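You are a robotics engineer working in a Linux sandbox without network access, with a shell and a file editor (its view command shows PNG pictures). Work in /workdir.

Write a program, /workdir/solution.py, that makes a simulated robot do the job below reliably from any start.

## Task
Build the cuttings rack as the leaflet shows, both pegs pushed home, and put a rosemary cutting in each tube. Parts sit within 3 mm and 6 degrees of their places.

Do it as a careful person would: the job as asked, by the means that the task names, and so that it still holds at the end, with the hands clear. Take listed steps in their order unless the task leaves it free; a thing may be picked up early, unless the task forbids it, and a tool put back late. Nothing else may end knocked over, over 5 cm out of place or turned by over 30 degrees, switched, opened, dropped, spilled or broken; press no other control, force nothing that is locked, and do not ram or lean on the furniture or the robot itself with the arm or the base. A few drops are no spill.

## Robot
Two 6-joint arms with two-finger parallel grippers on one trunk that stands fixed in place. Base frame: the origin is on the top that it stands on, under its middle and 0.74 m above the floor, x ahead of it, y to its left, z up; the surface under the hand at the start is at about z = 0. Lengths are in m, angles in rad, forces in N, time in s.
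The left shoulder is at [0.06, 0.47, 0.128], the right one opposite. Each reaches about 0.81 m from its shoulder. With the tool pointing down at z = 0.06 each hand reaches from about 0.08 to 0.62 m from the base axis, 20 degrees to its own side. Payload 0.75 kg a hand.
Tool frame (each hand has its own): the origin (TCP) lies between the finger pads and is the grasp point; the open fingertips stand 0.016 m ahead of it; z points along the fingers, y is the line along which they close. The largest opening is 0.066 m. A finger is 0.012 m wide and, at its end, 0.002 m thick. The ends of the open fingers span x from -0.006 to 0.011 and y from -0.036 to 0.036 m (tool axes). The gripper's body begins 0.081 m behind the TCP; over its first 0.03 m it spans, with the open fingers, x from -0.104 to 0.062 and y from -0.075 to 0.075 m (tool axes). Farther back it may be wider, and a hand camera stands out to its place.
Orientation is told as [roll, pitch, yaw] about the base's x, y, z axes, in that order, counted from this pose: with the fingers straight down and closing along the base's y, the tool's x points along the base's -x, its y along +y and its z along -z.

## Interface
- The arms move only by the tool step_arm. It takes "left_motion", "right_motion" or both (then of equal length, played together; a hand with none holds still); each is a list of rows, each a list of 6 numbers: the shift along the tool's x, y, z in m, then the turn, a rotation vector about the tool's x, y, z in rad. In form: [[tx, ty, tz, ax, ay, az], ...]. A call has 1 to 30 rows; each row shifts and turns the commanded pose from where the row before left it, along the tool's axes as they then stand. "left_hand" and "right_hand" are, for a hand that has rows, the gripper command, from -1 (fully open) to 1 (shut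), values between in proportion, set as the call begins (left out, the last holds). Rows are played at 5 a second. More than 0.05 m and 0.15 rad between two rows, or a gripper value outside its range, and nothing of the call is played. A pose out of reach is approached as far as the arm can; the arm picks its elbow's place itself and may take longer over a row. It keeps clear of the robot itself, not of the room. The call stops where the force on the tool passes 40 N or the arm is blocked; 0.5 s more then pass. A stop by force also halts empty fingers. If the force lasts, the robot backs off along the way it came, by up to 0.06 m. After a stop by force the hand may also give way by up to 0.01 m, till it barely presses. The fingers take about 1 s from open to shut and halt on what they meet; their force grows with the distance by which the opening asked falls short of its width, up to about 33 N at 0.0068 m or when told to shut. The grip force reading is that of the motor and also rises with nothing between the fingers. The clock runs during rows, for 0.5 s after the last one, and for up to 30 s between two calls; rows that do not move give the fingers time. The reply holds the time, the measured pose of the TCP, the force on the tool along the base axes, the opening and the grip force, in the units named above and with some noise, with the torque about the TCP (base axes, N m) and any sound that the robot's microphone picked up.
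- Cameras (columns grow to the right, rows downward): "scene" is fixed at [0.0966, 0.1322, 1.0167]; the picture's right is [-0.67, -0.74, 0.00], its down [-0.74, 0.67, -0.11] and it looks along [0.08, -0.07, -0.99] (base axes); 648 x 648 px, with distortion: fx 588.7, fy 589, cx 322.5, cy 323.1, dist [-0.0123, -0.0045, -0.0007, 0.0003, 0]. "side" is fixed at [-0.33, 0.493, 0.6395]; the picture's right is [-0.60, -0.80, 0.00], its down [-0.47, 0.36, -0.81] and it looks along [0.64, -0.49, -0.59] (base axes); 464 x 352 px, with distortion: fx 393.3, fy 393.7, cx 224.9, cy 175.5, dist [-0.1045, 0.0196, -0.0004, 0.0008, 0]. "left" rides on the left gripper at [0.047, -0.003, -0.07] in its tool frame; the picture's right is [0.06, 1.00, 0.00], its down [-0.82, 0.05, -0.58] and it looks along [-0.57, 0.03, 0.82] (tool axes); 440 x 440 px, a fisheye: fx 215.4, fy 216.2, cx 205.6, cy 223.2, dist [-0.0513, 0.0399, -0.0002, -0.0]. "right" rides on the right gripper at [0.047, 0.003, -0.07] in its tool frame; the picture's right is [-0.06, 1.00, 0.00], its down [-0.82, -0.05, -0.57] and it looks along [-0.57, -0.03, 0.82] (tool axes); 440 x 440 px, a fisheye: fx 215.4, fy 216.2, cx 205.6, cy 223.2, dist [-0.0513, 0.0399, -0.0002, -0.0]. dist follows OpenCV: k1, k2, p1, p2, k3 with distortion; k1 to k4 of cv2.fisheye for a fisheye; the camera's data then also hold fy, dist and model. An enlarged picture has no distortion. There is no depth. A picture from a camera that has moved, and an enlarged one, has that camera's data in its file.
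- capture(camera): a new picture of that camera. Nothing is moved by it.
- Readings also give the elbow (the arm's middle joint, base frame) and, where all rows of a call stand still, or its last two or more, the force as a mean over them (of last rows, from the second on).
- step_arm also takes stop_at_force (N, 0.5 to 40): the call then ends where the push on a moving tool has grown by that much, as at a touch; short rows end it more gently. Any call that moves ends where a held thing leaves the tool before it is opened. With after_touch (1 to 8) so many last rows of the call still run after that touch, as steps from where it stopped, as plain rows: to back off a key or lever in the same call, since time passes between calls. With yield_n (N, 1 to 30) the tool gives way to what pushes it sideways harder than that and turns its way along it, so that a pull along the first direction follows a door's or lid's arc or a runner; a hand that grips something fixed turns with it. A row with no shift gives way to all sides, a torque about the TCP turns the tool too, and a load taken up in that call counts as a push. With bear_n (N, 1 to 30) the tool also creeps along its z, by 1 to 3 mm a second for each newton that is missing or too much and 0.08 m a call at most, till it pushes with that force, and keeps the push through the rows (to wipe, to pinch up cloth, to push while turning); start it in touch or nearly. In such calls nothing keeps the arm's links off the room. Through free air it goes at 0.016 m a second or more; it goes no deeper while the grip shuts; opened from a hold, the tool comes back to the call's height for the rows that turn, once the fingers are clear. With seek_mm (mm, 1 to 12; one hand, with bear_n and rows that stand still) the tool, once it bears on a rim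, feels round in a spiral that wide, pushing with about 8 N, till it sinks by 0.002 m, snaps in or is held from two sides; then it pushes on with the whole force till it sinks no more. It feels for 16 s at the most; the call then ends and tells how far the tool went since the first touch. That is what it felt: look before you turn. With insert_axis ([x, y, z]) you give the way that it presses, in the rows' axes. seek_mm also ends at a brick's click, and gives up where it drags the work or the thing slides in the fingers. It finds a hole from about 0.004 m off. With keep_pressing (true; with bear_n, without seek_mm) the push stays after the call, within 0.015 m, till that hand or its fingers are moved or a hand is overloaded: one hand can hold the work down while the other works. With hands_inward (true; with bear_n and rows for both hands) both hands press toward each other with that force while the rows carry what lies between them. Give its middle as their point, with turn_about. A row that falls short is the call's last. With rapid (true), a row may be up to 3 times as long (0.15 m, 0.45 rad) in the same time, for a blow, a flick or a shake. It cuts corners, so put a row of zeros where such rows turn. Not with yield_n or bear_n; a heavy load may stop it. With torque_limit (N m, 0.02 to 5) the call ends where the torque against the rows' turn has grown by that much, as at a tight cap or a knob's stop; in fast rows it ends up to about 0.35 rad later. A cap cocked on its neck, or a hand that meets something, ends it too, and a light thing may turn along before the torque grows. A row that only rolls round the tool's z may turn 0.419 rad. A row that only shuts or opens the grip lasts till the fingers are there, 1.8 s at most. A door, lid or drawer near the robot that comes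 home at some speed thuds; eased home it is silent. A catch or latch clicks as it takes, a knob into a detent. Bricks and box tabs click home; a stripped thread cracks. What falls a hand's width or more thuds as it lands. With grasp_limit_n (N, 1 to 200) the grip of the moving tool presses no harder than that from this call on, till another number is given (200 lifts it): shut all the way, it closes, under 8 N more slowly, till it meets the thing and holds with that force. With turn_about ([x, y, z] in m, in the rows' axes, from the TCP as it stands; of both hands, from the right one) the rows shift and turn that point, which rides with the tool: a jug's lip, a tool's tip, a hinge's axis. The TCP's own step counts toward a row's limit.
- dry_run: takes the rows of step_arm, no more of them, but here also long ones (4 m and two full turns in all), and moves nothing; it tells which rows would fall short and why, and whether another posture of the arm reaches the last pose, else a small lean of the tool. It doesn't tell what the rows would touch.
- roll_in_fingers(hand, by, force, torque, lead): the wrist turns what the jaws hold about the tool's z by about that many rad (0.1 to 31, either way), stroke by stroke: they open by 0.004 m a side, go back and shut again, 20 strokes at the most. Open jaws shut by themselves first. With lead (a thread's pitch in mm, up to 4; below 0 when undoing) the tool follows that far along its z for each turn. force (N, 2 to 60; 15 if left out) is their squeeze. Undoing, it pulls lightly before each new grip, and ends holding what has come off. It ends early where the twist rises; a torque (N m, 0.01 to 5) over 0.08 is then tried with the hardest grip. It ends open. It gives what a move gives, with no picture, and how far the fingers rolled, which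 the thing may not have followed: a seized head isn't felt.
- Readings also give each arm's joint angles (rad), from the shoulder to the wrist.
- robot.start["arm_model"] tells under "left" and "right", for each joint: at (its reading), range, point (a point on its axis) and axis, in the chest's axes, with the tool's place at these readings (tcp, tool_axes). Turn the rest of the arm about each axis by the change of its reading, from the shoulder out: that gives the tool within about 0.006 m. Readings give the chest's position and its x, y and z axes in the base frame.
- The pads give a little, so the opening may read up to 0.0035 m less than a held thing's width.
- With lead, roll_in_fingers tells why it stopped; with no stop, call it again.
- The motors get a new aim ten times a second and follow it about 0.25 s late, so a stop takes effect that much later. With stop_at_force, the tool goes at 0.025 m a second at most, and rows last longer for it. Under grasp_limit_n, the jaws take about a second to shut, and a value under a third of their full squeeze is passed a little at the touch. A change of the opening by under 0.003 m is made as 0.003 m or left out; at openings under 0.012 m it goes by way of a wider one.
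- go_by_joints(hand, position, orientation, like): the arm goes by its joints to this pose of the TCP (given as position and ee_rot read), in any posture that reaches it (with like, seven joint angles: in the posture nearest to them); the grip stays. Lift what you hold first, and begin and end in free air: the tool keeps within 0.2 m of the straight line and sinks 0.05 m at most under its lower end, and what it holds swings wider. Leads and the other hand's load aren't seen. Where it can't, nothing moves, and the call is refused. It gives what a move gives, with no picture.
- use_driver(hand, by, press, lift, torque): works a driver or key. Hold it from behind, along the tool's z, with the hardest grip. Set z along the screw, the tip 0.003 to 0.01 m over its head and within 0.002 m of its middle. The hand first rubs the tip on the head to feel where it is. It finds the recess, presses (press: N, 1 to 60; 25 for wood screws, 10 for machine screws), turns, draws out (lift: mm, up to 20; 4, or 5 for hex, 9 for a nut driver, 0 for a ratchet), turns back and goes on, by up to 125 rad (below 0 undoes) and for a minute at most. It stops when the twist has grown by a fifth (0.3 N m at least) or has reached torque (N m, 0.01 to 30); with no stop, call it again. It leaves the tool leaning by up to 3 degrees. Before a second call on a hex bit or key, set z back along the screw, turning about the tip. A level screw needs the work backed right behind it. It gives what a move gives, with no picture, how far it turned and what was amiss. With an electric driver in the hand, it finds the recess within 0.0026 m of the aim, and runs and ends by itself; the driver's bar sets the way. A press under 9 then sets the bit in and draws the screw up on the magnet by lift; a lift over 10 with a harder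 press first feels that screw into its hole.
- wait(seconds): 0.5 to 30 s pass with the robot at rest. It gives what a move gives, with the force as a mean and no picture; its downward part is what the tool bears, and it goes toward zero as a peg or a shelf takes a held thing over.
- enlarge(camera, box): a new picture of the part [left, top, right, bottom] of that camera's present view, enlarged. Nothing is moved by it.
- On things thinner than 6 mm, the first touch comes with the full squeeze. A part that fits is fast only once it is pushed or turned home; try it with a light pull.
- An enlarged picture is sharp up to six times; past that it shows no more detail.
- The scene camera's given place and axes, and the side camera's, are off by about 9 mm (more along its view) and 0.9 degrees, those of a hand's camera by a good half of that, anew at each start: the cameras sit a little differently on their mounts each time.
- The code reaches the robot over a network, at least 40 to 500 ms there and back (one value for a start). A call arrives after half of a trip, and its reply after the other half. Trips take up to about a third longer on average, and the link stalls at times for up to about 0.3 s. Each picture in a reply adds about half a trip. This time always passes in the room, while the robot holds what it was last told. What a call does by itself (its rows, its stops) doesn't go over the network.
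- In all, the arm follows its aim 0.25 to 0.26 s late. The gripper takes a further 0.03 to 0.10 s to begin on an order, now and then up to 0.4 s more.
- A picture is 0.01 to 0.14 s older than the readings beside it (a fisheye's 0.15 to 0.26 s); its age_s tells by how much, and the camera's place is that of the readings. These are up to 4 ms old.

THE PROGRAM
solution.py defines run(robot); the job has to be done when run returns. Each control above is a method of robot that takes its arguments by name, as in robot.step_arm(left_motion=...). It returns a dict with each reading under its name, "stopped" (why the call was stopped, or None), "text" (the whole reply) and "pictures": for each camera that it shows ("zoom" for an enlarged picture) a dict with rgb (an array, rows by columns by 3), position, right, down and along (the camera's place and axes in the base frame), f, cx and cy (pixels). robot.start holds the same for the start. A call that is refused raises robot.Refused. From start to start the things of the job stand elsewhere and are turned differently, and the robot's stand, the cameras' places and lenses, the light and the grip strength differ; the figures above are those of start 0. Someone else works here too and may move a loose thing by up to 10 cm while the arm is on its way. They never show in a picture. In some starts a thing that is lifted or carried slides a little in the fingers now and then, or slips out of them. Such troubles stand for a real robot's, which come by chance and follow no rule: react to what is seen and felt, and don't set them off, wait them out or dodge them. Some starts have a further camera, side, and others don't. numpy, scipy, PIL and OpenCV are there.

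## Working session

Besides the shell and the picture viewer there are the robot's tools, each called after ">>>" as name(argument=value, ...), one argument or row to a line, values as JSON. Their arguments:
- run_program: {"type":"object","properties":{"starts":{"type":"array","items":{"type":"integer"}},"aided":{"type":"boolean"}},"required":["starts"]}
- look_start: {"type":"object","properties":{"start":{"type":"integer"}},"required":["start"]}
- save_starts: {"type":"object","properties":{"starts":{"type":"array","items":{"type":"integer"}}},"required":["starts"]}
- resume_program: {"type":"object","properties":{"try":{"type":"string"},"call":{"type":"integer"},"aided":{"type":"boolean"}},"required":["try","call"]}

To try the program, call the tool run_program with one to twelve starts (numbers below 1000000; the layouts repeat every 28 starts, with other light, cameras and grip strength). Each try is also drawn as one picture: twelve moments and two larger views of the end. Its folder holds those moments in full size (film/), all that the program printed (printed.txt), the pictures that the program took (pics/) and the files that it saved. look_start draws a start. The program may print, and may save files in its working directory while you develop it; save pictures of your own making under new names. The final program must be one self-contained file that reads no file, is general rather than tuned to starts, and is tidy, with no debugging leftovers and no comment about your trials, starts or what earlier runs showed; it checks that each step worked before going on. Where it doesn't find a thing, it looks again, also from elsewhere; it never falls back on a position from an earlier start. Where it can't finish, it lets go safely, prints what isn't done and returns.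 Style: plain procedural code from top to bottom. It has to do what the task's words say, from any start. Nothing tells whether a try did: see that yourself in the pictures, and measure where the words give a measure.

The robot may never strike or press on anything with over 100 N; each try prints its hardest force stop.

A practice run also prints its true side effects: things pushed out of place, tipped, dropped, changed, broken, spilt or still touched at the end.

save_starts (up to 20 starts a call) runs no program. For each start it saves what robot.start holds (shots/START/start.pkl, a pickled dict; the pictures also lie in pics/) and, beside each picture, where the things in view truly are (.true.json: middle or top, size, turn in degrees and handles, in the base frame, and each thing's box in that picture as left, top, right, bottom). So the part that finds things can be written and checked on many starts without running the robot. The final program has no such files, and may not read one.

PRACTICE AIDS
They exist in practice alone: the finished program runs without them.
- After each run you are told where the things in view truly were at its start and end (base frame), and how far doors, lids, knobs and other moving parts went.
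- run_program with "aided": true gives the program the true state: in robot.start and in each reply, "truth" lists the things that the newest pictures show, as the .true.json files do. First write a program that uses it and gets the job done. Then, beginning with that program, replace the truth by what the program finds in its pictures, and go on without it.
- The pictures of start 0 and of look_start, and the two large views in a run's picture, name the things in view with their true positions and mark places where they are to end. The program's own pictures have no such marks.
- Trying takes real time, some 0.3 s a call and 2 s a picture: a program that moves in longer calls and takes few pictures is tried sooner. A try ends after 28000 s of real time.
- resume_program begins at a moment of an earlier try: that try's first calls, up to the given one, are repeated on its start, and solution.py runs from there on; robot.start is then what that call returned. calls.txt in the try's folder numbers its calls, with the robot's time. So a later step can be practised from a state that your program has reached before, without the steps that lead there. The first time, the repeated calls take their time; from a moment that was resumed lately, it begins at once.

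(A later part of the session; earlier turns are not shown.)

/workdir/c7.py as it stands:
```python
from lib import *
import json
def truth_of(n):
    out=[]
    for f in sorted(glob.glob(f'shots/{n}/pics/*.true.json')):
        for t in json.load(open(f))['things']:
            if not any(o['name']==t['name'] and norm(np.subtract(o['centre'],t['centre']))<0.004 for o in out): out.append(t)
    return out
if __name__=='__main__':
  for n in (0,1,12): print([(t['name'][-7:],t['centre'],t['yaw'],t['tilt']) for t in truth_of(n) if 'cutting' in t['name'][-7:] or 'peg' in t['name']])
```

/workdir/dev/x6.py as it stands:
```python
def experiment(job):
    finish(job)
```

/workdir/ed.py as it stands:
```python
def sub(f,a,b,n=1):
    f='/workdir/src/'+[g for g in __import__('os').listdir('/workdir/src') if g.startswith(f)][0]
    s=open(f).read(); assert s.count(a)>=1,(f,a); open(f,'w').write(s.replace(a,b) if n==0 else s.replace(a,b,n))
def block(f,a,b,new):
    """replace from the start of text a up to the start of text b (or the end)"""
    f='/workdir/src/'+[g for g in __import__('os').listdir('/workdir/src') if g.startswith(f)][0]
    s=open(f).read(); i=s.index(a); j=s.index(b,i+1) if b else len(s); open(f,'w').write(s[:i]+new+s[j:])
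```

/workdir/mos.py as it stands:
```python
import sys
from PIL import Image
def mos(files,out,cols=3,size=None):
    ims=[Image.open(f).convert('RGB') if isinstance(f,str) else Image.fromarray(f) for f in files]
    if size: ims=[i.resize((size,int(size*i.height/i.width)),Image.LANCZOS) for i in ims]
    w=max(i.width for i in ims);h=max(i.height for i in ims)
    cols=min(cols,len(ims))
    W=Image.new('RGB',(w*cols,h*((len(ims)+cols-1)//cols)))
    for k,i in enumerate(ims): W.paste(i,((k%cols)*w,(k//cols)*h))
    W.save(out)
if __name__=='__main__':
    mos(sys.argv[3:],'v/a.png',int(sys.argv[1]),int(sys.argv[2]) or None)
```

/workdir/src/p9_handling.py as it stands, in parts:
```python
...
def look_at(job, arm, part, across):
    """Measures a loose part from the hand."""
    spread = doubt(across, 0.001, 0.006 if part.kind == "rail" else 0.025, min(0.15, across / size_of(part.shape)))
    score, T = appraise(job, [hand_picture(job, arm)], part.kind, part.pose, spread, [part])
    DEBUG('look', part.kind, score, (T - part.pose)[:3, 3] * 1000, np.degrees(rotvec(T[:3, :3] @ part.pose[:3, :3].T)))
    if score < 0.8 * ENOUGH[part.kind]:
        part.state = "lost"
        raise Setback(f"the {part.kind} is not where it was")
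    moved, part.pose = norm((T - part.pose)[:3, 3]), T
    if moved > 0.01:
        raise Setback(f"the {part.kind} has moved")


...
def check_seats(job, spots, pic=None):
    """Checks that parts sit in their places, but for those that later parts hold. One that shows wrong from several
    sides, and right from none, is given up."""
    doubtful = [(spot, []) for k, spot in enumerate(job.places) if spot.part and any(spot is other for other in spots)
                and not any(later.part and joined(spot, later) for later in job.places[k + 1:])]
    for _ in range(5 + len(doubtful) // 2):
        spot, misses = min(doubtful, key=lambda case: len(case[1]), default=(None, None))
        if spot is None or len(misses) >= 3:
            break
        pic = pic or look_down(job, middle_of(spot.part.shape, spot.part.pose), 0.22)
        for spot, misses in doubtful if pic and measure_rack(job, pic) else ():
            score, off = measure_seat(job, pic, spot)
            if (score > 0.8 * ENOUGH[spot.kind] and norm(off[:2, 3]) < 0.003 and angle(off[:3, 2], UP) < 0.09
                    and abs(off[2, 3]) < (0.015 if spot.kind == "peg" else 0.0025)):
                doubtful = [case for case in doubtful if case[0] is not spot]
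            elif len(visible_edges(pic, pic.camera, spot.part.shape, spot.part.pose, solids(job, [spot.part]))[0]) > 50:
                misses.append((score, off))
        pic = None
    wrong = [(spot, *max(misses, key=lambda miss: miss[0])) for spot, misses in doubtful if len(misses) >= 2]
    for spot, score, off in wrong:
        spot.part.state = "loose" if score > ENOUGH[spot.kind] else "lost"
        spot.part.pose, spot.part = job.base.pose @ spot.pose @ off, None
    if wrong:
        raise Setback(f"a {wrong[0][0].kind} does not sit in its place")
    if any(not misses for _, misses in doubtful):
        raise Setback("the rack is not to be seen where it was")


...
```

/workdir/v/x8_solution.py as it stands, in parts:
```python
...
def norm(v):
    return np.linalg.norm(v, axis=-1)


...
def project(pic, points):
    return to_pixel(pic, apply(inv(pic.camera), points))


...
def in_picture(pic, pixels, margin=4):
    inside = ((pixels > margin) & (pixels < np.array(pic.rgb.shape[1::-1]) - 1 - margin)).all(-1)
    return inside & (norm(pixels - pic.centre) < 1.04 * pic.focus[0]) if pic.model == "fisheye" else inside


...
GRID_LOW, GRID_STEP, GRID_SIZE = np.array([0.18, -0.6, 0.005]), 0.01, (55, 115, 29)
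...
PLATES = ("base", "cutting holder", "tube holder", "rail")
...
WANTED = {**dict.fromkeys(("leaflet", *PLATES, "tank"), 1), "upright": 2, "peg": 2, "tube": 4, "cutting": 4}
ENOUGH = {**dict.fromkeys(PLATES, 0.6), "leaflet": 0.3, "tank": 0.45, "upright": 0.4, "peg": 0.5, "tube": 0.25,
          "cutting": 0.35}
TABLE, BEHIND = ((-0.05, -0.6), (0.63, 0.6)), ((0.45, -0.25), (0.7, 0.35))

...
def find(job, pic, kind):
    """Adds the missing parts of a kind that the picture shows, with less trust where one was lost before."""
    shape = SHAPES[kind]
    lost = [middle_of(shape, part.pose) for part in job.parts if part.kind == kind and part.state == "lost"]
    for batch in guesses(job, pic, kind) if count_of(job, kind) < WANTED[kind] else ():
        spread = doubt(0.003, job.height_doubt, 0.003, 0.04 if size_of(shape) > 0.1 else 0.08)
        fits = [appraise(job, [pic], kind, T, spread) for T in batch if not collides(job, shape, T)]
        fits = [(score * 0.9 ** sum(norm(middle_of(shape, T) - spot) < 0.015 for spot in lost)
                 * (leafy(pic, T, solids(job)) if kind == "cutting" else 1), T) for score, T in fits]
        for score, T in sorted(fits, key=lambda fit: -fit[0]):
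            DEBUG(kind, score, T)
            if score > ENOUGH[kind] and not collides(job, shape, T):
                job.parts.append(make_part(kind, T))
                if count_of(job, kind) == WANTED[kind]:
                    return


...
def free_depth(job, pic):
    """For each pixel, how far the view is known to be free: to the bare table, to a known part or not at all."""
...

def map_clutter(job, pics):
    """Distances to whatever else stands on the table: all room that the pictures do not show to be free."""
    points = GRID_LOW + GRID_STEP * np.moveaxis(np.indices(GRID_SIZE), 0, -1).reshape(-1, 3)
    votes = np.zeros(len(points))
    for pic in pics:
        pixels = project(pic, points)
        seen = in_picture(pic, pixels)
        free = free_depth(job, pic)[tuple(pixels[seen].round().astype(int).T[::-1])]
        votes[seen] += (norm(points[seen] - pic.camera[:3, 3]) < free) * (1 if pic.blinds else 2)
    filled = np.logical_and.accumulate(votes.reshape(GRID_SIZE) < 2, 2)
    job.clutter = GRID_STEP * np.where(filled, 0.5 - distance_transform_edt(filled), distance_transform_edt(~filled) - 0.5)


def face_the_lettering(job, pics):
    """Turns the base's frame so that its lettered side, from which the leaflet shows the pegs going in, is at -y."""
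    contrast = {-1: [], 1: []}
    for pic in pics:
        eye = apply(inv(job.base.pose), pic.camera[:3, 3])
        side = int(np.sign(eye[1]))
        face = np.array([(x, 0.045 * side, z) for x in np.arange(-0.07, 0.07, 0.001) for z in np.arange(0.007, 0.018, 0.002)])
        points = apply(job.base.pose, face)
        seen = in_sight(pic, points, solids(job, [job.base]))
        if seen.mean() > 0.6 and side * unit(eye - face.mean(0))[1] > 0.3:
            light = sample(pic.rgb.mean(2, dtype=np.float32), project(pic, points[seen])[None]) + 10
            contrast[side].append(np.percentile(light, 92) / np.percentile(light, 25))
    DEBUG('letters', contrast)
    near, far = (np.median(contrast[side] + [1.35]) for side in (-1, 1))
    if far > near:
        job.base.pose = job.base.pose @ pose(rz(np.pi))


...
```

```bash
cd /workdir; cat lib.py ed.py show.py d6.py g2.py h1.py h2.py dev/x7.py; cat mkres.py
```

```text
import sys,glob,pickle,time; sys.path.insert(0,'/workdir')
for f in sorted(glob.glob('/workdir/src/p*.py')): exec(compile(open(f).read(),f,'exec'))
from mos import mos
np.set_printoptions(precision=3,suppress=True,linewidth=200)
class Lazy(dict):
    def __missing__(s,k):
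        if k=='rgb': return cv2.imread(s['file'])[...,::-1].copy()
        raise KeyError(k)
def load(d):
    S,L=pickle.load(open(f'/workdir/runs/{d}/log.pkl','rb'))
    P=[(r['pictures'],k) for n,_,r in L if n!='mark' for k in r.get('pictures',{})]
    if P and 'rgb' not in P[0][0][P[0][1]]:
        F=sorted(glob.glob(f'/workdir/runs/{d}/pics/*.png'),key=lambda f:int(f.split('/')[-1].split('_')[0]))[-len(P):]
        for (p,k),f in zip(P,F):
            assert f.endswith(k+'.png'),(f,k); p[k]=Lazy(p[k],file=f)
    return S,L
class Replay:
    def __init__(s,L): s.it=iter([e for e in L if e[0] in('enlarge','capture')])
    def enlarge(s,**k): return next(s.it)[2]
    capture=enlarge
def job_for(S,L):
    job=Record(robot=Replay(L),slack=0.0,tried=[],mast=np.eye(4),places=rack_places(),arms=[make_arm(S,'left',-1),make_arm(S,'right',1)],parts=[],height_doubt=0.01,rng=np.random.default_rng(0),last_seen=np.array([0.3,0,0]),clutter=np.ones(GRID_SIZE),lenses={k:make_picture(v) for k,v in S['pictures'].items()})
    for a in job.arms: a.parked=True
    return job
def draw(pic,things,others=(),scale=1,im=None):
    if im is None: im=cv2.resize(np.ascontiguousarray(pic.rgb),None,fx=scale,fy=scale,interpolation=cv2.INTER_CUBIC)
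    for shape,T in things:
        P,U,N=visible_edges(pic,pic.camera,shape,T,[*others,*[t for t in things if t[1] is not T]])
        if not len(P): continue
        off,st=edge_offsets(Record(pic=pic,pixels=U,normals=N),1.0)
        for u,o,s in zip(U,off,st):
            cv2.circle(im,tuple(int(round(((c+0.5)*scale-0.5)*16)) for c in u),10,(0,255,0) if abs(o)<1 and s>0.12 else (255,0,255),-1,cv2.LINE_AA,4)
    return im
def yaw(T): return np.degrees(np.arctan2(T[1,0],T[0,0]))

NAMES={'base':'slate base','rail':'oak rail','upright':'oak upright','peg':'walnut peg','tube':'clear tube','cutting':'corked cutting'}
def miss(truth,kind,T):
    c=[np.array(t['centre']) for t in truth if t['name']==NAMES.get(kind)]
    if not c: return np.zeros(3)
    d=middle_of(SHAPES[kind],T)-np.array(c); return d[norm(d).argmin()]*1000
def DEBUG(*a): pass
def hand_pics(job,L,zoom=False):
    out={'left':[],'right':[]}
    for n,k,r in L:
        if r and 'left_position' in r: note(job,r)
        elif r and k.get('camera') in out and (n=='capture' or zoom):
            arm=job.arms[k['camera']=='right']; pic=make_picture(list(r['pictures'].values())[0]); pic.q,pic.opening=arm.q,arm.opening
            out[arm.name].append(seat(arm,pic))
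    return out
def first_survey(job,pic):
    for kind in ("leaflet", *PLATES): find(job, pic, kind)
    job.parts = [part for part in job.parts if part.kind in PLATES]
    level_scene_camera(job, pic); job.base = loose(job, "base")[0]; job.base.state = "set"
    for kind in WANTED: find(job, pic, kind)
def states(d,only=None):
    """(call number, tag, state, last hand picture) for each mark"""
    S,L=load(d); n=0; last=None; out=[]; truth=None
    for name,k,r in L:
        if name=='mark':
            pic=None
            if last and (only is None or n in only):
                a=Record(**r['arms'][last[0]=='right']); pic=make_picture(last[1]); pic.q,pic.opening=last[2] if last[2] is not None else a.q,a.opening; seat(a,pic)
            out.append(Record(n=n,tag=k,state=r,pic=pic,arm=pic and a,truth=truth))
        else:
            n+=1
            if r.get('truth'): truth=r['truth']
            if k.get('camera') in('left','right'): last=(k['camera'],list(r['pictures'].values())[0],None)
    return out
def things_of(m):
    T=[(SHAPES[k],P) for k,s,P in m.state['parts'] if s in('loose','set')]
    if m.arm.held: T.append((SHAPES[m.arm.held],tool_pose(m.arm)@m.arm.in_tool))
    return T
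def job_at(d,n):
    m=[m for m in states(d,[n]) if m.n==n][-1]; J=pickle.load(open(f'/workdir/runs/{d}/job.pkl','rb'))
    job=Record(robot=None,slack=0.0,tried=[],mast=np.eye(4),arms=[Record(**{'stops':[],**a}) for a in m.state['arms']],places=rack_places(),height_doubt=0.001,lenses=J.lenses,clutter=J.clutter,rng=np.random.default_rng(0),last_seen=np.array([0.3,0,0]),
        parts=[Record(kind=k,shape=SHAPES[k],state=s,pose=T,tried=[]) for k,s,T in m.state['parts']])
    job.base=[p for p in job.parts if p.kind=='base'][0]
    for a in job.arms:
        if a.held: a.held=[p for p in job.parts if p.state=='held' and p.kind==a.held][0]
    for s in job.places:
        for p in job.parts:
            if p.state=='set' and p.kind==s.kind and norm((job.base.pose@s.pose-p.pose)[:3,3])<0.02: s.part=p
    return job,m
def sub(f,a,b,n=1):
    f='/workdir/src/'+[g for g in __import__('os').listdir('/workdir/src') if g.startswith(f)][0]
    s=open(f).read(); assert s.count(a)>=1,(f,a); open(f,'w').write(s.replace(a,b) if n==0 else s.replace(a,b,n))
def block(f,a,b,new):
    """replace from the start of text a up to the start of text b (or the end)"""
    f='/workdir/src/'+[g for g in __import__('os').listdir('/workdir/src') if g.startswith(f)][0]
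    s=open(f).read(); i=s.index(a); j=s.index(b,i+1) if b else len(s); open(f,'w').write(s[:i]+new+s[j:])
from lib import *
# show.py run cols size overlay n1 n2 ...
d=sys.argv[1]; cols,size,ov=map(int,sys.argv[2:5]); M=states(d,list(map(int,sys.argv[5:]))); S,L=load(d); calls=[e for e in L if e[0]!='mark']; ims=[]
for n in map(int,sys.argv[5:]):
    ms=[m for m in M if m.n==n]
    if ms and ov: im=draw(ms[-1].pic,things_of(ms[-1]),scale=size/440)
    else: im=cv2.resize(list(calls[n-1][2]['pictures'].values())[0]['rgb'],(size,size),interpolation=cv2.INTER_CUBIC)
    cv2.putText(im,str(n),(5,25),0,0.8,(255,255,0),2); ims.append(im)
mos(ims,'v/a.png',cols)
from c8 import *
def blockers(job,arm,postures,opening,but):
    balls = np.vstack([arm_balls(arm, q, WIDEST if q is postures[-1] else opening) for q in postures]); n=len(balls)//len(postures); body=balls[:,3]>0.01
    out=[]
    need=np.where(body,0.004,0.001)
    for nm,sh,T in [(p.kind,p.shape,p.pose) for p in standing(job,but)]+[('mast',SHAPES['mast'],np.eye(4))]+[('stand',ARM_STAND,pose(p=a.shoulder*[1,1,0])) for a in job.arms]+[('table',None,None)]:
        g=(outside(sh.solids,apply(inv(T),balls[:,:3])) if sh else balls[:,2])-balls[:,3]-need; i=g.argmin()
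        loc=apply(inv(tool_pose(arm,postures[i//n])),balls[i,:3])*1000
        out.append((round(g[i]*1000,1),nm,'p%d'%(i//n),loc.round().astype(int).tolist()))
    return sorted(out)[:2]
def why(job,part,grips,top=6):
    R=[]
    for k,h in enumerate(grips):
        for arm in job.arms:
            for poses,T,extra,but in picks(job,[part],arm,h):
                if len(but)==1 and (f:=stations(arm,poses)):
                    b=blockers(job,arm,f[1],h.width+0.006,but); R.append((b[0][0],k,'w%.0f'%(h.width*1000),arm.name,poses[0][:3,2].round(2).tolist(),round(f[0],1),b))
    for r in sorted(R,key=lambda r:-r[0])[:top]: print('  ',*r[1:])
def built(n,upto):
    job=true_job(n)
    for s in job.places[:upto]:
        p=loose(job,s.kind)[0]; p.pose=job.base.pose@s.pose; p.state='set'; s.part=p
    return job
if __name__=='__main__':
  for n,xy in ((1,(0.31,-0.27)),(5,(0.08,0)),(10,(0.37,-0.33)),(12,(0.29,-0.08))):
    job=built(n,9); p=min(loose(job,'cutting'),key=lambda p:norm(p.pose[:2,3]-xy)); job.parts=[q for q in job.parts if q.kind!='cutting' or q is p]
    print(n,p.pose[:3,3],p.pose[:3,2]); why(job,p,SHIFTING_GRIPS['cutting']+SETTING_GRIPS['cutting'],4)
from lib import *
ims=[]
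for d in sys.argv[1:]:
    J=pickle.load(open(f'runs/{d}/job.pkl','rb')); h=(J.clutter<0).sum(2)*0.01
    pic=J.lenses['scene']; im=cv2.resize(pic.rgb,None,fx=1,fy=1).copy()
    S,L=load(d); F=sorted(glob.glob(f'runs/{d}/pics/*scene.png'))[-1]; im=cv2.imread(F)[...,::-1].copy()
    for i in range(GRID_SIZE[0]):
        for j in range(GRID_SIZE[1]):
            if h[i,j]>0:
                u=project(pic,GRID_LOW+[i*0.01,j*0.01,0]); c=cv2.applyColorMap(np.uint8([[min(255,h[i,j]/0.15*255)]]),cv2.COLORMAP_JET)[0,0,::-1]
                cv2.circle(im,tuple(u.round().astype(int).tolist()),1,c.tolist(),-1)
    ims.append(im)
mos(ims,'v/a.png',2)
from lib import *
import os
def dataset():
    if os.path.exists('drops.pkl'): return pickle.load(open('drops.pkl','rb'))
    out=[]
    for d in sorted(x for x in os.listdir('runs') if x.startswith('026')):
        S,L=load(d); J=pickle.load(open(f'runs/{d}/job.pkl','rb'))
        def scene(i):
            j=job_for(S,[e for e in L[i:] if e[0]=='enlarge'][:4]); j.lenses['scene'].camera=J.lenses['scene'].camera; return scene_picture(j)
        prev=scene(0); first=prev
        for i,(name,k,r) in enumerate(L):
            if name=='mark' and k[1]=='drop':
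                pics=[]; last=None
                for n2,k2,r2 in L[i+1:]:
                    if n2=='capture': last=(k2['camera'],list(r2['pictures'].values())[0])
                    if n2=='mark':
                        if k2[1]!='view': break
                        if last:
                            a=Record(**r2['arms'][last[0]=='right']); p=make_picture(last[1]); p.q,p.opening=a.q,a.opening; pics.append(seat(a,p)); last=None
                sc=scene(i); out.append(Record(d=d,kind=k[2],at=k[3],truth=k[4],state=r,scene=sc,prev=prev,first=first,pics=pics,mast=J.mast,clutter=J.clutter)); prev=sc
    pickle.dump(out,open('drops.pkl','wb')); return out
if __name__=='__main__':
    D=dataset(); ims=[]
    for k,s in enumerate(D):
        t=s.truth; print(k,s.d[9:],s.kind,(s.at[:3,3]*1000).round(),t and (t['centre'],t['tilt'],t['foot_top_z']),len(s.pics))
        if t and s.pics:
            im=cv2.resize(cut_out(s.pics[0],np.array(t['centre']),0.075).rgb,(160,160),interpolation=cv2.INTER_CUBIC); cv2.putText(im,str(k),(2,16),0,0.6,(255,255,0),2); ims.append(im)
    mos(ims,'v/a.png',10)
from h1 import *
D=dataset()
def changes(pic,before):
    ratio=np.log(cv2.GaussianBlur(pic.rgb.astype(np.float32),(0,0),1.5)+8)-np.log(cv2.GaussianBlur(before.rgb.astype(np.float32),(0,0),1.5)+8)
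    return np.abs(ratio-np.median(ratio,(0,1))).max(2)
ims=[]
for k in (0,4,8,13,17,27,45,52):
    s=D[k]; c=changes(s.scene,s.prev); im=np.clip(c/0.3*255,0,255).astype(np.uint8); print(k,np.percentile(c,[50,90,97]))
    im=cv2.cvtColor(cv2.resize(im,(400,400),interpolation=cv2.INTER_AREA),cv2.COLOR_GRAY2RGB); ims.append(im)
mos(ims,'v/a.png',4)
_travel=travel; DROP={}
def travel(job,arm,q):
    if not DROP:
        rng=np.random.default_rng(int(abs(job.robot.start['left_position'][1])*1e4)); DROP.update({k:[int(rng.integers(n)),rng.uniform(0.15,0.6)] for k,n in (('upright',2),('peg',2),('tube',4))})
    if arm.held and arm.held.kind in DROP:
        d=DROP[arm.held.kind]; d[0]-=1
        if d[0]==-1:
            for other in job.arms:
                if other is not arm: park(job,other)
            w=[arm.q]+route(job,arm,q); path=timed(arm,w,1.0); drive(job,arm,list(path[1:max(2,int(d[1]*len(path)))]))
            DEBUG('DROP',arm.held.kind,held_pose(arm)); set_fingers(job,arm,arm.opening+0.012); set_fingers(job,arm,0.0)
            raise Setback('test drop')
    _travel(job,arm,q)
# mkres.py run n experiment.py : solution.py that restores the job as it was at mark n and runs experiment(job)
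from lib import *
import base64,zlib
d,n,f=sys.argv[1],int(sys.argv[2]),sys.argv[3]
m=[m for m in states(d,[n]) if m.n==n][-1]; import os
J=pickle.load(open(f'runs/{d}/job.pkl','rb')) if os.path.exists(f'runs/{d}/job.pkl') else Record(lenses={k:make_picture(v) for k,v in load(d)[0]['pictures'].items()},clutter=np.zeros(GRID_SIZE) + GRID_LOW[2] + GRID_STEP * np.arange(GRID_SIZE[2]) - 0.03)
for l in J.lenses.values(): l.rgb=np.zeros_like(l.rgb); l.cache={}
blob=base64.b64encode(zlib.compress(pickle.dumps((m.state,J.clutter.astype(np.float16),J.lenses)))).decode()
src=''.join(open(p).read() for p in sorted(glob.glob('src/p*.py')))+open('dev/rec.py').read()
src+=f'''
import base64,zlib
def build(robot):
    state,clutter,lenses=pickle.loads(zlib.decompress(base64.b64decode("{blob}")))
    job=Record(robot=robot,slack=0.0,tried=[],mast=np.array({getattr(J,'mast',np.eye(4)).tolist()}),arms=[Record(**{{'stops':[],**a}}) for a in state['arms']],places=rack_places(),height_doubt=0.001,ready=True,rng=np.random.default_rng(0),last_seen=np.array([0.3,0,0]),lenses=lenses,clutter=clutter.astype(float),
        parts=[Record(kind=k,shape=SHAPES[k],state=s,pose=T,tried=[]) for k,s,T in state['parts']])
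    job.base=[p for p in job.parts if p.kind=='base'][0]; robot.job=job; robot.n={n}
    for a in job.arms:
        if hasattr(a,'hold') and not hasattr(a.hold,'widest'): a.hold.widest=0.066
        if a.held: a.held=[p for p in job.parts if p.state=='held' and p.kind==a.held][0]
    for s in job.places:
        for p in job.parts:
            if p.state=='set' and p.kind==s.kind and norm((job.base.pose@s.pose-p.pose)[:3,3])<0.02: s.part=p
    experiment(job)
'''+open(f).read()
open('solution.py','w').write(src); compile(src,'s','exec')
```

```bash
cd /workdir; cp -r src src_bak6; python g2.py 025_start78 025_start55 025_start51 025_start73; grep -n "setback\|plan" runs/025_start78/debug.txt | tail -12
```

```text
818:796 t1605 plan cutting 0.00 None 30.00 None None
819:796 t1605 plan cutting 2.00 None 30.00 None None
820:796 t1605 plan cutting 4.00 None 30.00 None None
821:796 t1605 setback no cutting can be gripped where it is
835:806 t1636 plan cutting 0.00 None 30.00 None None
836:806 t1636 plan cutting 2.00 None 30.00 None None
837:806 t1636 plan cutting 4.00 None 30.00 None None
838:806 t1636 setback no cutting can be gripped where it is
855:819 t1674 plan cutting 0.00 None 30.00 None None
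856:819 t1674 plan cutting 2.00 None 30.00 None None
857:819 t1674 plan cutting 4.00 None 30.00 None None
858:819 t1674 setback no cutting can be gripped where it is
```

View /workdir/v/a.png

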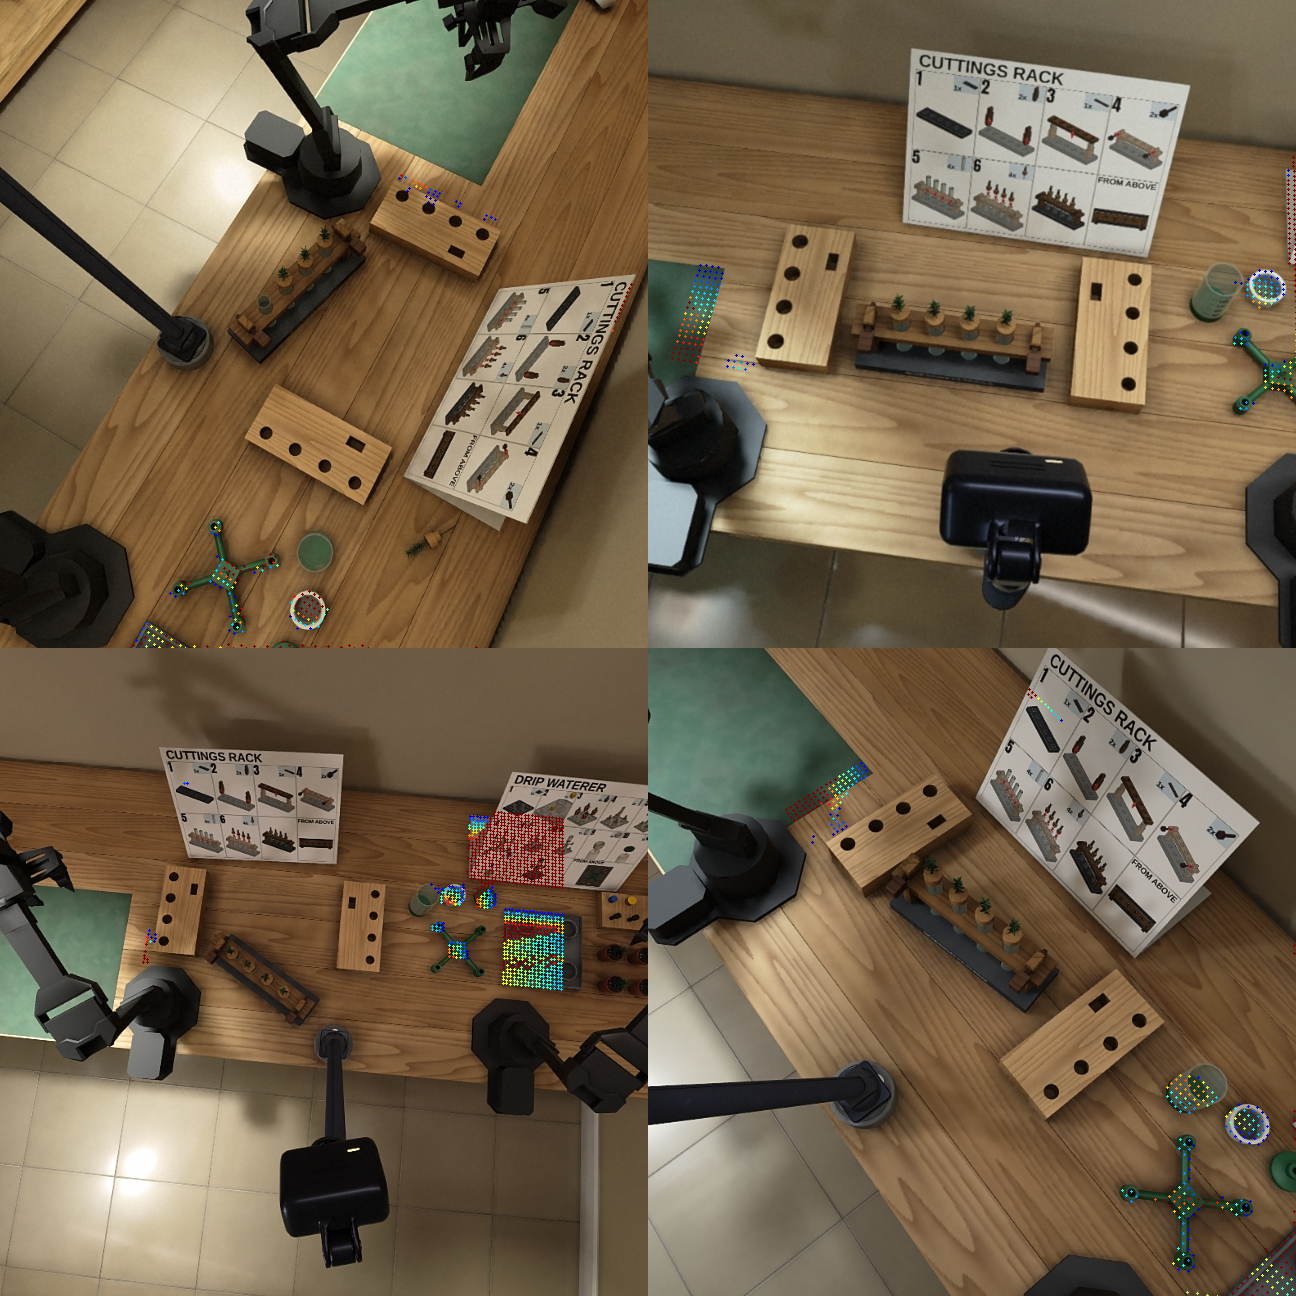

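```bash
cd /workdir; cat g8.py; python - <<'E'
import glob,re,collections
import numpy as np
S=collections.defaultdict(list)
for f in glob.glob('runs/02[2-5]*/debug.txt'):
    for l in open(f):
        w=l.split()
        if len(w)>3 and w[2] in('tube','upright','peg','cutting','tank','rail') and int(w[0])<30:
            S[w[2]].append(float(w[3]))
        if len(w)>4 and w[2]=='survey': S['survey '+w[3]].append(float(w[4]))
        if len(w)>4 and w[2]=='look': S['look '+w[3]].append(float(w[4]))
for k,v in sorted(S.items()):
    v=np.sort(v); print(k,len(v),np.histogram(v,np.arange(0,1.01,0.05))[0])
E
```

```text
import glob,re,collections,numpy as np
A=collections.defaultdict(list)
for f in glob.glob('runs/02[15]_*/debug.txt')+glob.glob('runs/019_*/debug.txt'):
    for l in open(f):
        w=l.split()
        if len(w)<5: continue
        if w[2] in('grip','seat'):
            v=max(map(float,re.findall(r'\[(.*?)\]',l)[0].split(',')))
            if v>0: A[w[2],w[3]].append(v)
        if w[2]=='survey' and w[4]!='holder': A['survey',w[3]].append(float(w[4]))
        if w[2] in('upright','peg','tube','cutting') and int(w[0])<12 and w[3]!='holder' and float(w[3])>0.3: A['first',w[2]].append(float(w[3]))
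for k in sorted(A):
    v=np.sort(A[k]); print(k,len(v),v[:6],np.percentile(v,[2,5,10,25,50]).round(2))Traceback (most recent call last):
  File "<stdin>", line 8, in <module>
ValueError: could not convert string to float: 'holder'
```

```bash
cd /workdir; python g8.py
```

```text
('first', 'cutting') 96 [0.37 0.37 0.52 0.58 0.6  0.61] [0.5  0.61 0.64 0.66 0.72]
('first', 'peg') 52 [0.34 0.36 0.37 0.47 0.5  0.59] [0.36 0.42 0.59 0.75 0.8 ]
('first', 'tube') 81 [0.45 0.47 0.48 0.48 0.49 0.49] [0.48 0.49 0.53 0.57 0.6 ]
('first', 'upright') 40 [0.44 0.65 0.7  0.72 0.73 0.74] [0.6  0.7  0.73 0.75 0.8 ]
('grip', 'cutting') 389 [0.19 0.29 0.3  0.31 0.31 0.33] [0.39 0.47 0.6  0.66 0.72]
('grip', 'peg') 329 [0.43 0.43 0.44 0.44 0.44 0.46] [0.48 0.5  0.54 0.61 0.69]
('grip', 'rail') 175 [0.73 0.73 0.73 0.74 0.74 0.74] [0.74 0.76 0.79 0.83 0.84]
('grip', 'tube') 741 [0.23 0.29 0.29 0.35 0.37 0.37] [0.47 0.51 0.55 0.6  0.65]
('grip', 'upright') 200 [0.62 0.64 0.64 0.64 0.65 0.65] [0.65 0.67 0.69 0.71 0.74]
('seat', 'cutting') 294 [0.04 0.05 0.05 0.08 0.09 0.09] [0.11 0.18 0.35 0.54 0.61]
('seat', 'peg') 342 [0.12 0.14 0.15 0.26 0.27 0.3 ] [0.38 0.48 0.54 0.59 0.64]
('seat', 'rail') 55 [0.5  0.61 0.65 0.69 0.7  0.72] [0.61 0.68 0.72 0.76 0.79]
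('seat', 'tube') 363 [0.01 0.03 0.07 0.09 0.12 0.16] [0.19 0.31 0.39 0.53 0.6 ]
('seat', 'upright') 127 [0.06 0.11 0.22 0.33 0.44 0.46] [0.28 0.46 0.53 0.61 0.67]
('survey', 'cutting') 173 [0.2  0.27 0.29 0.33 0.33 0.33] [0.33 0.36 0.59 0.65 0.69]
('survey', 'leaflet') 42 [0.74 0.84 0.84 0.84 0.84 0.84] [0.82 0.84 0.84 0.84 0.89]
('survey', 'peg') 24 [0.58 0.58 0.58 0.58 0.59 0.59] [0.58 0.58 0.58 0.59 0.81]
('survey', 'rail') 7 [0.89 0.89 0.89 0.89 0.89 0.89] [0.89 0.89 0.89 0.89 0.89]
('survey', 'tank') 42 [0.65 0.7  0.71 0.71 0.71 0.72] [0.69 0.71 0.71 0.72 0.72]
('survey', 'tube') 79 [0.   0.21 0.22 0.37 0.37 0.43] [0.22 0.37 0.45 0.48 0.57]
('survey', 'upright') 7 [0.43 0.43 0.43 0.43 0.43 0.43] [0.43 0.43 0.43 0.43 0.43]
```

```bash
cd /workdir; grep -n "ENOUGH" src/*.py; python - <<'E'
from ed import *
block('p6','ENOUGH = {','TABLE, BEHIND','''# The share of a part's edges that must show: to find it anew, and to bear it out where it is known to be.
TO_FIND = {**dict.fromkeys(PLATES, 0.6), "leaflet": 0.3, "tank": 0.45, "upright": 0.52, "peg": 0.53, "tube": 0.36,
           "cutting": 0.45}
TO_SEE = {**dict.fromkeys(PLATES, 0.48), "leaflet": 0.24, "tank": 0.36, "upright": 0.32, "peg": 0.4, "tube": 0.2,
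          "cutting": 0.28}
''')
sub('p6','score > ENOUGH[kind] and','score > TO_FIND[kind] and')
sub('p9','if score < 0.8 * ENOUGH[part.kind]:\n        part.state = "lost"\n        raise','if score < 0.8 * TO_FIND[part.kind]:\n        part.state = "lost"\n        raise')
sub('p9','0.8 * ENOUGH[','TO_SEE[',0)
sub('pz','0.8 * ENOUGH[','TO_SEE[',0)
sub('p9','score > ENOUGH[spot.kind] else','score > 1.25 * TO_SEE[spot.kind] else')
# clutter votes kept
block('p7','def map_clutter','def face_the_lettering','''def map_clutter(job, pics):
    """Distances to whatever else stands on the table: all room that the pictures so far do not show to be free."""
    points = GRID_LOW + GRID_STEP * np.moveaxis(np.indices(GRID_SIZE), 0, -1).reshape(-1, 3)
    for pic in pics:
        pixels = project(pic, points)
        seen = in_picture(pic, pixels)
        free = free_depth(job, pic)[tuple(pixels[seen].round().astype(int).T[::-1])]
        job.votes[seen] += (norm(points[seen] - pic.camera[:3, 3]) < free) * (1 if pic.blinds else 2)
    filled = np.logical_and.accumulate(job.votes.reshape(GRID_SIZE) < 2, 2)
    job.clutter = GRID_STEP * np.where(filled, 0.5 - distance_transform_edt(filled), distance_transform_edt(~filled) - 0.5)


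''')
E
grep -n "ENOUGH" src/*.py; grep -n ENOUGH c8.py lib.py dev/x6.py; cat c8.py | head -40; tail -5 runs/025_start78/debug.txt; sed -n 600,640p runs/025_start78/debug.txt | cut -c1-150
```

```text
src/p6_finding.py:94:ENOUGH = {**dict.fromkeys(PLATES, 0.6), "leaflet": 0.3, "tank": 0.45, "upright": 0.4, "peg": 0.5, "tube": 0.25,
src/p6_finding.py:209:            if score > ENOUGH[kind] and not collides(job, shape, T):
src/p9_handling.py:26:    if score < 0.8 * ENOUGH[part.kind]:
src/p9_handling.py:56:    if score > 0.8 * ENOUGH[arm.held.kind]:
src/p9_handling.py:58:    return score > 0.8 * ENOUGH[arm.held.kind]
src/p9_handling.py:109:            if (score > 0.8 * ENOUGH[spot.kind] and norm(off[:2, 3]) < 0.003 and angle(off[:3, 2], UP) < 0.09
src/p9_handling.py:117:        spot.part.state = "loose" if score > ENOUGH[spot.kind] else "lost"
src/p9_handling.py:207:    return fit.change @ goal if fit.support > 0.8 * ENOUGH[spot.into] else goal
src/p9_handling.py:316:        if score < 0.8 * ENOUGH["peg"]:
src/pz_main.py:53:            if score < 0.8 * ENOUGH[part.kind]:
from lib import *
from c7 import truth_of
def true_job(n):
    S=pickle.load(open(f'shots/{n}/start.pkl','rb')); job=job_for(S,[]); tr=truth_of(n); filled=np.zeros(GRID_SIZE,bool)
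    pts=GRID_LOW + GRID_STEP * np.moveaxis(np.indices(GRID_SIZE), 0, -1)
    def add(kind,R,c): 
        sh=SHAPES[kind]; job.parts.append(Record(kind=kind,shape=sh,pose=pose(R,np.array(c)-R@((sh.low+sh.high)/2)),state='loose'))
    ups=[t for t in tr if t['name']=='oak upright']; H={}
    for t in ups:
        left=t['centre'][2]<0.085; H[left]=np.array(t['centre'])*[1,1,0]+([-0.06,0.03,0] if left else [-0.06,-0.03,0])
    for left in (True,False):
        if left not in H: H[left]=H[not left]+[0,0.49 if left else -0.49,0]
        R=rz(-np.pi/2); k='tube holder' if left else 'cutting holder'; add(k,R,H[left]+[0,0,0.02 if left else 0.025]); h=job.parts[-1]
        for kind in ('upright','tube'):
            for at in STOCKED.get((k,kind),[]): job.parts.append(Record(kind=kind,shape=SHAPES[kind],pose=h.pose@pose(p=np.array(at)*MM),state='loose'))
    for t in tr:
        a=np.radians(t['yaw'])
        if t['name']=='slate base': add('base',rz(a),t['centre']); job.base=job.parts[-1]; job.base.state='set'
        if t['name']=='oak rail': add('rail',rz(a),t['centre'])
        if t['name']=='walnut peg': add('peg',rz(a-np.pi/2)@ry(np.pi/2),t['centre'])
        if t['name']=='corked cutting': add('cutting',rz(a-np.pi/2)@ry(np.pi/2) if t['tilt']>45 else np.eye(3),[*t['centre'][:2],0.0145 if t['tilt']>45 else t['centre'][2]])
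        if t['name']=='rack leaflet': add('leaflet',rz(a),t['centre'])
    c=H[False]; add('tank',np.eye(3),[c[0]+0.083,c[1]-0.16,0.05])
    if not loose(job,'leaflet'):
        pic=make_picture(S['pictures']['scene']); T=next(sweep(pic,'leaflet',grid(*BEHIND,0.07),0.035,[])); job.parts.append(make_part('leaflet',T))
    for dx,dy,r,h in ((0.118,-0.25,0.04,0.04),(0.123,-0.34,0.04,0.04),(-0.03,-0.3,0.09,0.04)):
        filled|=(norm(pts[...,:2]-c[:2]-(dx,dy))<r)&(pts[...,2]<h)
    job.clutter = GRID_STEP * np.where(filled, 0.5 - distance_transform_edt(filled), distance_transform_edt(~filled) - 0.5)
    return job
819 t1674 seat cutting [0.58, 0.46, 0.47] [-0.15  0.76 -0.19] [-0.02 -0.02  0.  ]
819 t1674 plan cutting 0.00 None 30.00 None None
819 t1674 plan cutting 2.00 None 30.00 None None
819 t1674 plan cutting 4.00 None 30.00 None None
819 t1674 setback no cutting can be gripped where it is
668 t1223 seat cutting [0.52, 0.45, 0.34] [ 0.66 -0.21 -0.06] [-0.06 -0.03 -0.  ]
668 t1223 seat cutting [0.58, 0.51, 0.36] [-0.09  1.06 -0.63] [-0.11  0.05 -0.  ]
668 t1223 plan cutting 0.00 None 30.00 None None
668 t1223 plan cutting 2.00 None 30.00 None None
668 t1223 plan cutting 4.00 None 30.00 None None
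668 t1223 setback no cutting can be gripped where it is
675 t1240 findrack [0.86, 0.28, 0.24, 0.26, 0.3, 0.24, 0.4] [-0.16  0.43  0.19]
675 t1240 survey cutting holder 0.85 [ 0.01 -0.05  0.1 ]
675 t1240 survey tube holder 0.90 [ 0.03 -0.09  0.11]
675 t1240 survey leaflet 0.93 [-0.36 -0.2   0.96]
675 t1240 survey tank 0.73 [ 0.06 -0.21 -0.18]
675 t1240 survey cutting 0.72 [ 0.02 -0.05 -0.  ]
678 t1252 rack 0.68 498 [ 0.05 -0.15 -0.28  0.05 -0.02 -0.02]
678 t1252 seat peg [0.66, 0.6, 0.44] [-0.2   0.2   1.18] [ 0.09  0.23 -0.1 ]
678 t1252 seat peg [0.16, 0.32, 0.33] [-0.2  -0.33 11.96] [ 0.03 -0.02  0.  ]
678 t1252 seat tube [0.57, 0.52, 0.39, 0.57] [-0.04  0.66 88.06] [-0.   -0.02  0.  ]
678 t1252 seat cutting [0.11, -0.04, -0.04] [0.16 0.62 0.27] [-0.  0.  0.]
678 t1252 seat cutting [0.0, -0.04, -0.04] [0. 0. 0.] [0. 0. 0.]
678 t1252 seat cutting [0.0, -0.04, -0.04] [0. 0. 0.] [0. 0. 0.]
682 t1265 rack 0.78 613 [-0.15  0.07  0.27  0.01 -0.02  0.13]
682 t1265 seat peg [0.71, 0.63, 0.36] [ 0.07 -0.78  0.55] [ 0.22 -0.07 -0.02]
682 t1265 seat tube [0.72, 0.64, 0.58, 0.63] [0.04 0.62 0.47] [-0.07 -0.08 -0.  ]
682 t1265 seat cutting [0.66, 0.53, 0.3] [ 0.06 -0.05 -0.25] [ 0.07 -0.06 -0.  ]
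682 t1265 seat cutting [0.67, 0.58, 0.35] [-0.14 -0.33 -0.32] [-0.01  0.03  0.  ]
682 t1265 seat cutting [0.72, 0.62, 0.4] [-0.3   0.76  0.59] [-0.01 -0.05 -0.  ]
682 t1265 plan cutting 0.00 None 30.00 None None
682 t1265 plan cutting 2.00 None 30.00 None None
682 t1265 plan cutting 4.00 None 30.00 None None
682 t1265 setback no cutting can be gripped where it is
688 t1280 findrack [0.86, 0.29, 0.25, 0.29, 0.28, 0.4, 0.26] [0.08 0.04 0.04]
688 t1280 survey cutting holder 0.85 [ 0.01 -0.04  0.1 ]
688 t1280 survey tube holder 0.90 [ 0.03 -0.08  0.11]
688 t1280 survey leaflet 0.93 [-0.35 -0.2   0.97]
688 t1280 survey tank 0.72 [ 0.07 -0.18 -0.18]
688 t1280 survey cutting 0.72 [ 0.01  0.01 -0.  ]
691 t1291 rack 0.61 401 [-0.13 -0.33  0.08 -0.   -0.01  0.14]
691 t1291 seat peg [0.68, 0.63, 0.46] [0.49 0.01 1.13] [ 0.29  0.38 -0.04]
691 t1291 seat peg [0.0, -0.04, -0.04] [0. 0. 0.] [0. 0. 0.]
691 t1291 seat tube [0.69, 0.55, 0.53, 0.31] [0.16 0.99 0.03] [ 0.04 -0.16 -0.  ]
691 t1291 seat cutting [0.6, 0.55, 0.44] [-0.63  0.6   0.3 ] [-0.03  0.02  0.  ]
691 t1291 seat cutting [0.72, 0.65, 0.44] [-0.22 -0.54 -0.18] [-0.01  0.05 -0.  ]
```

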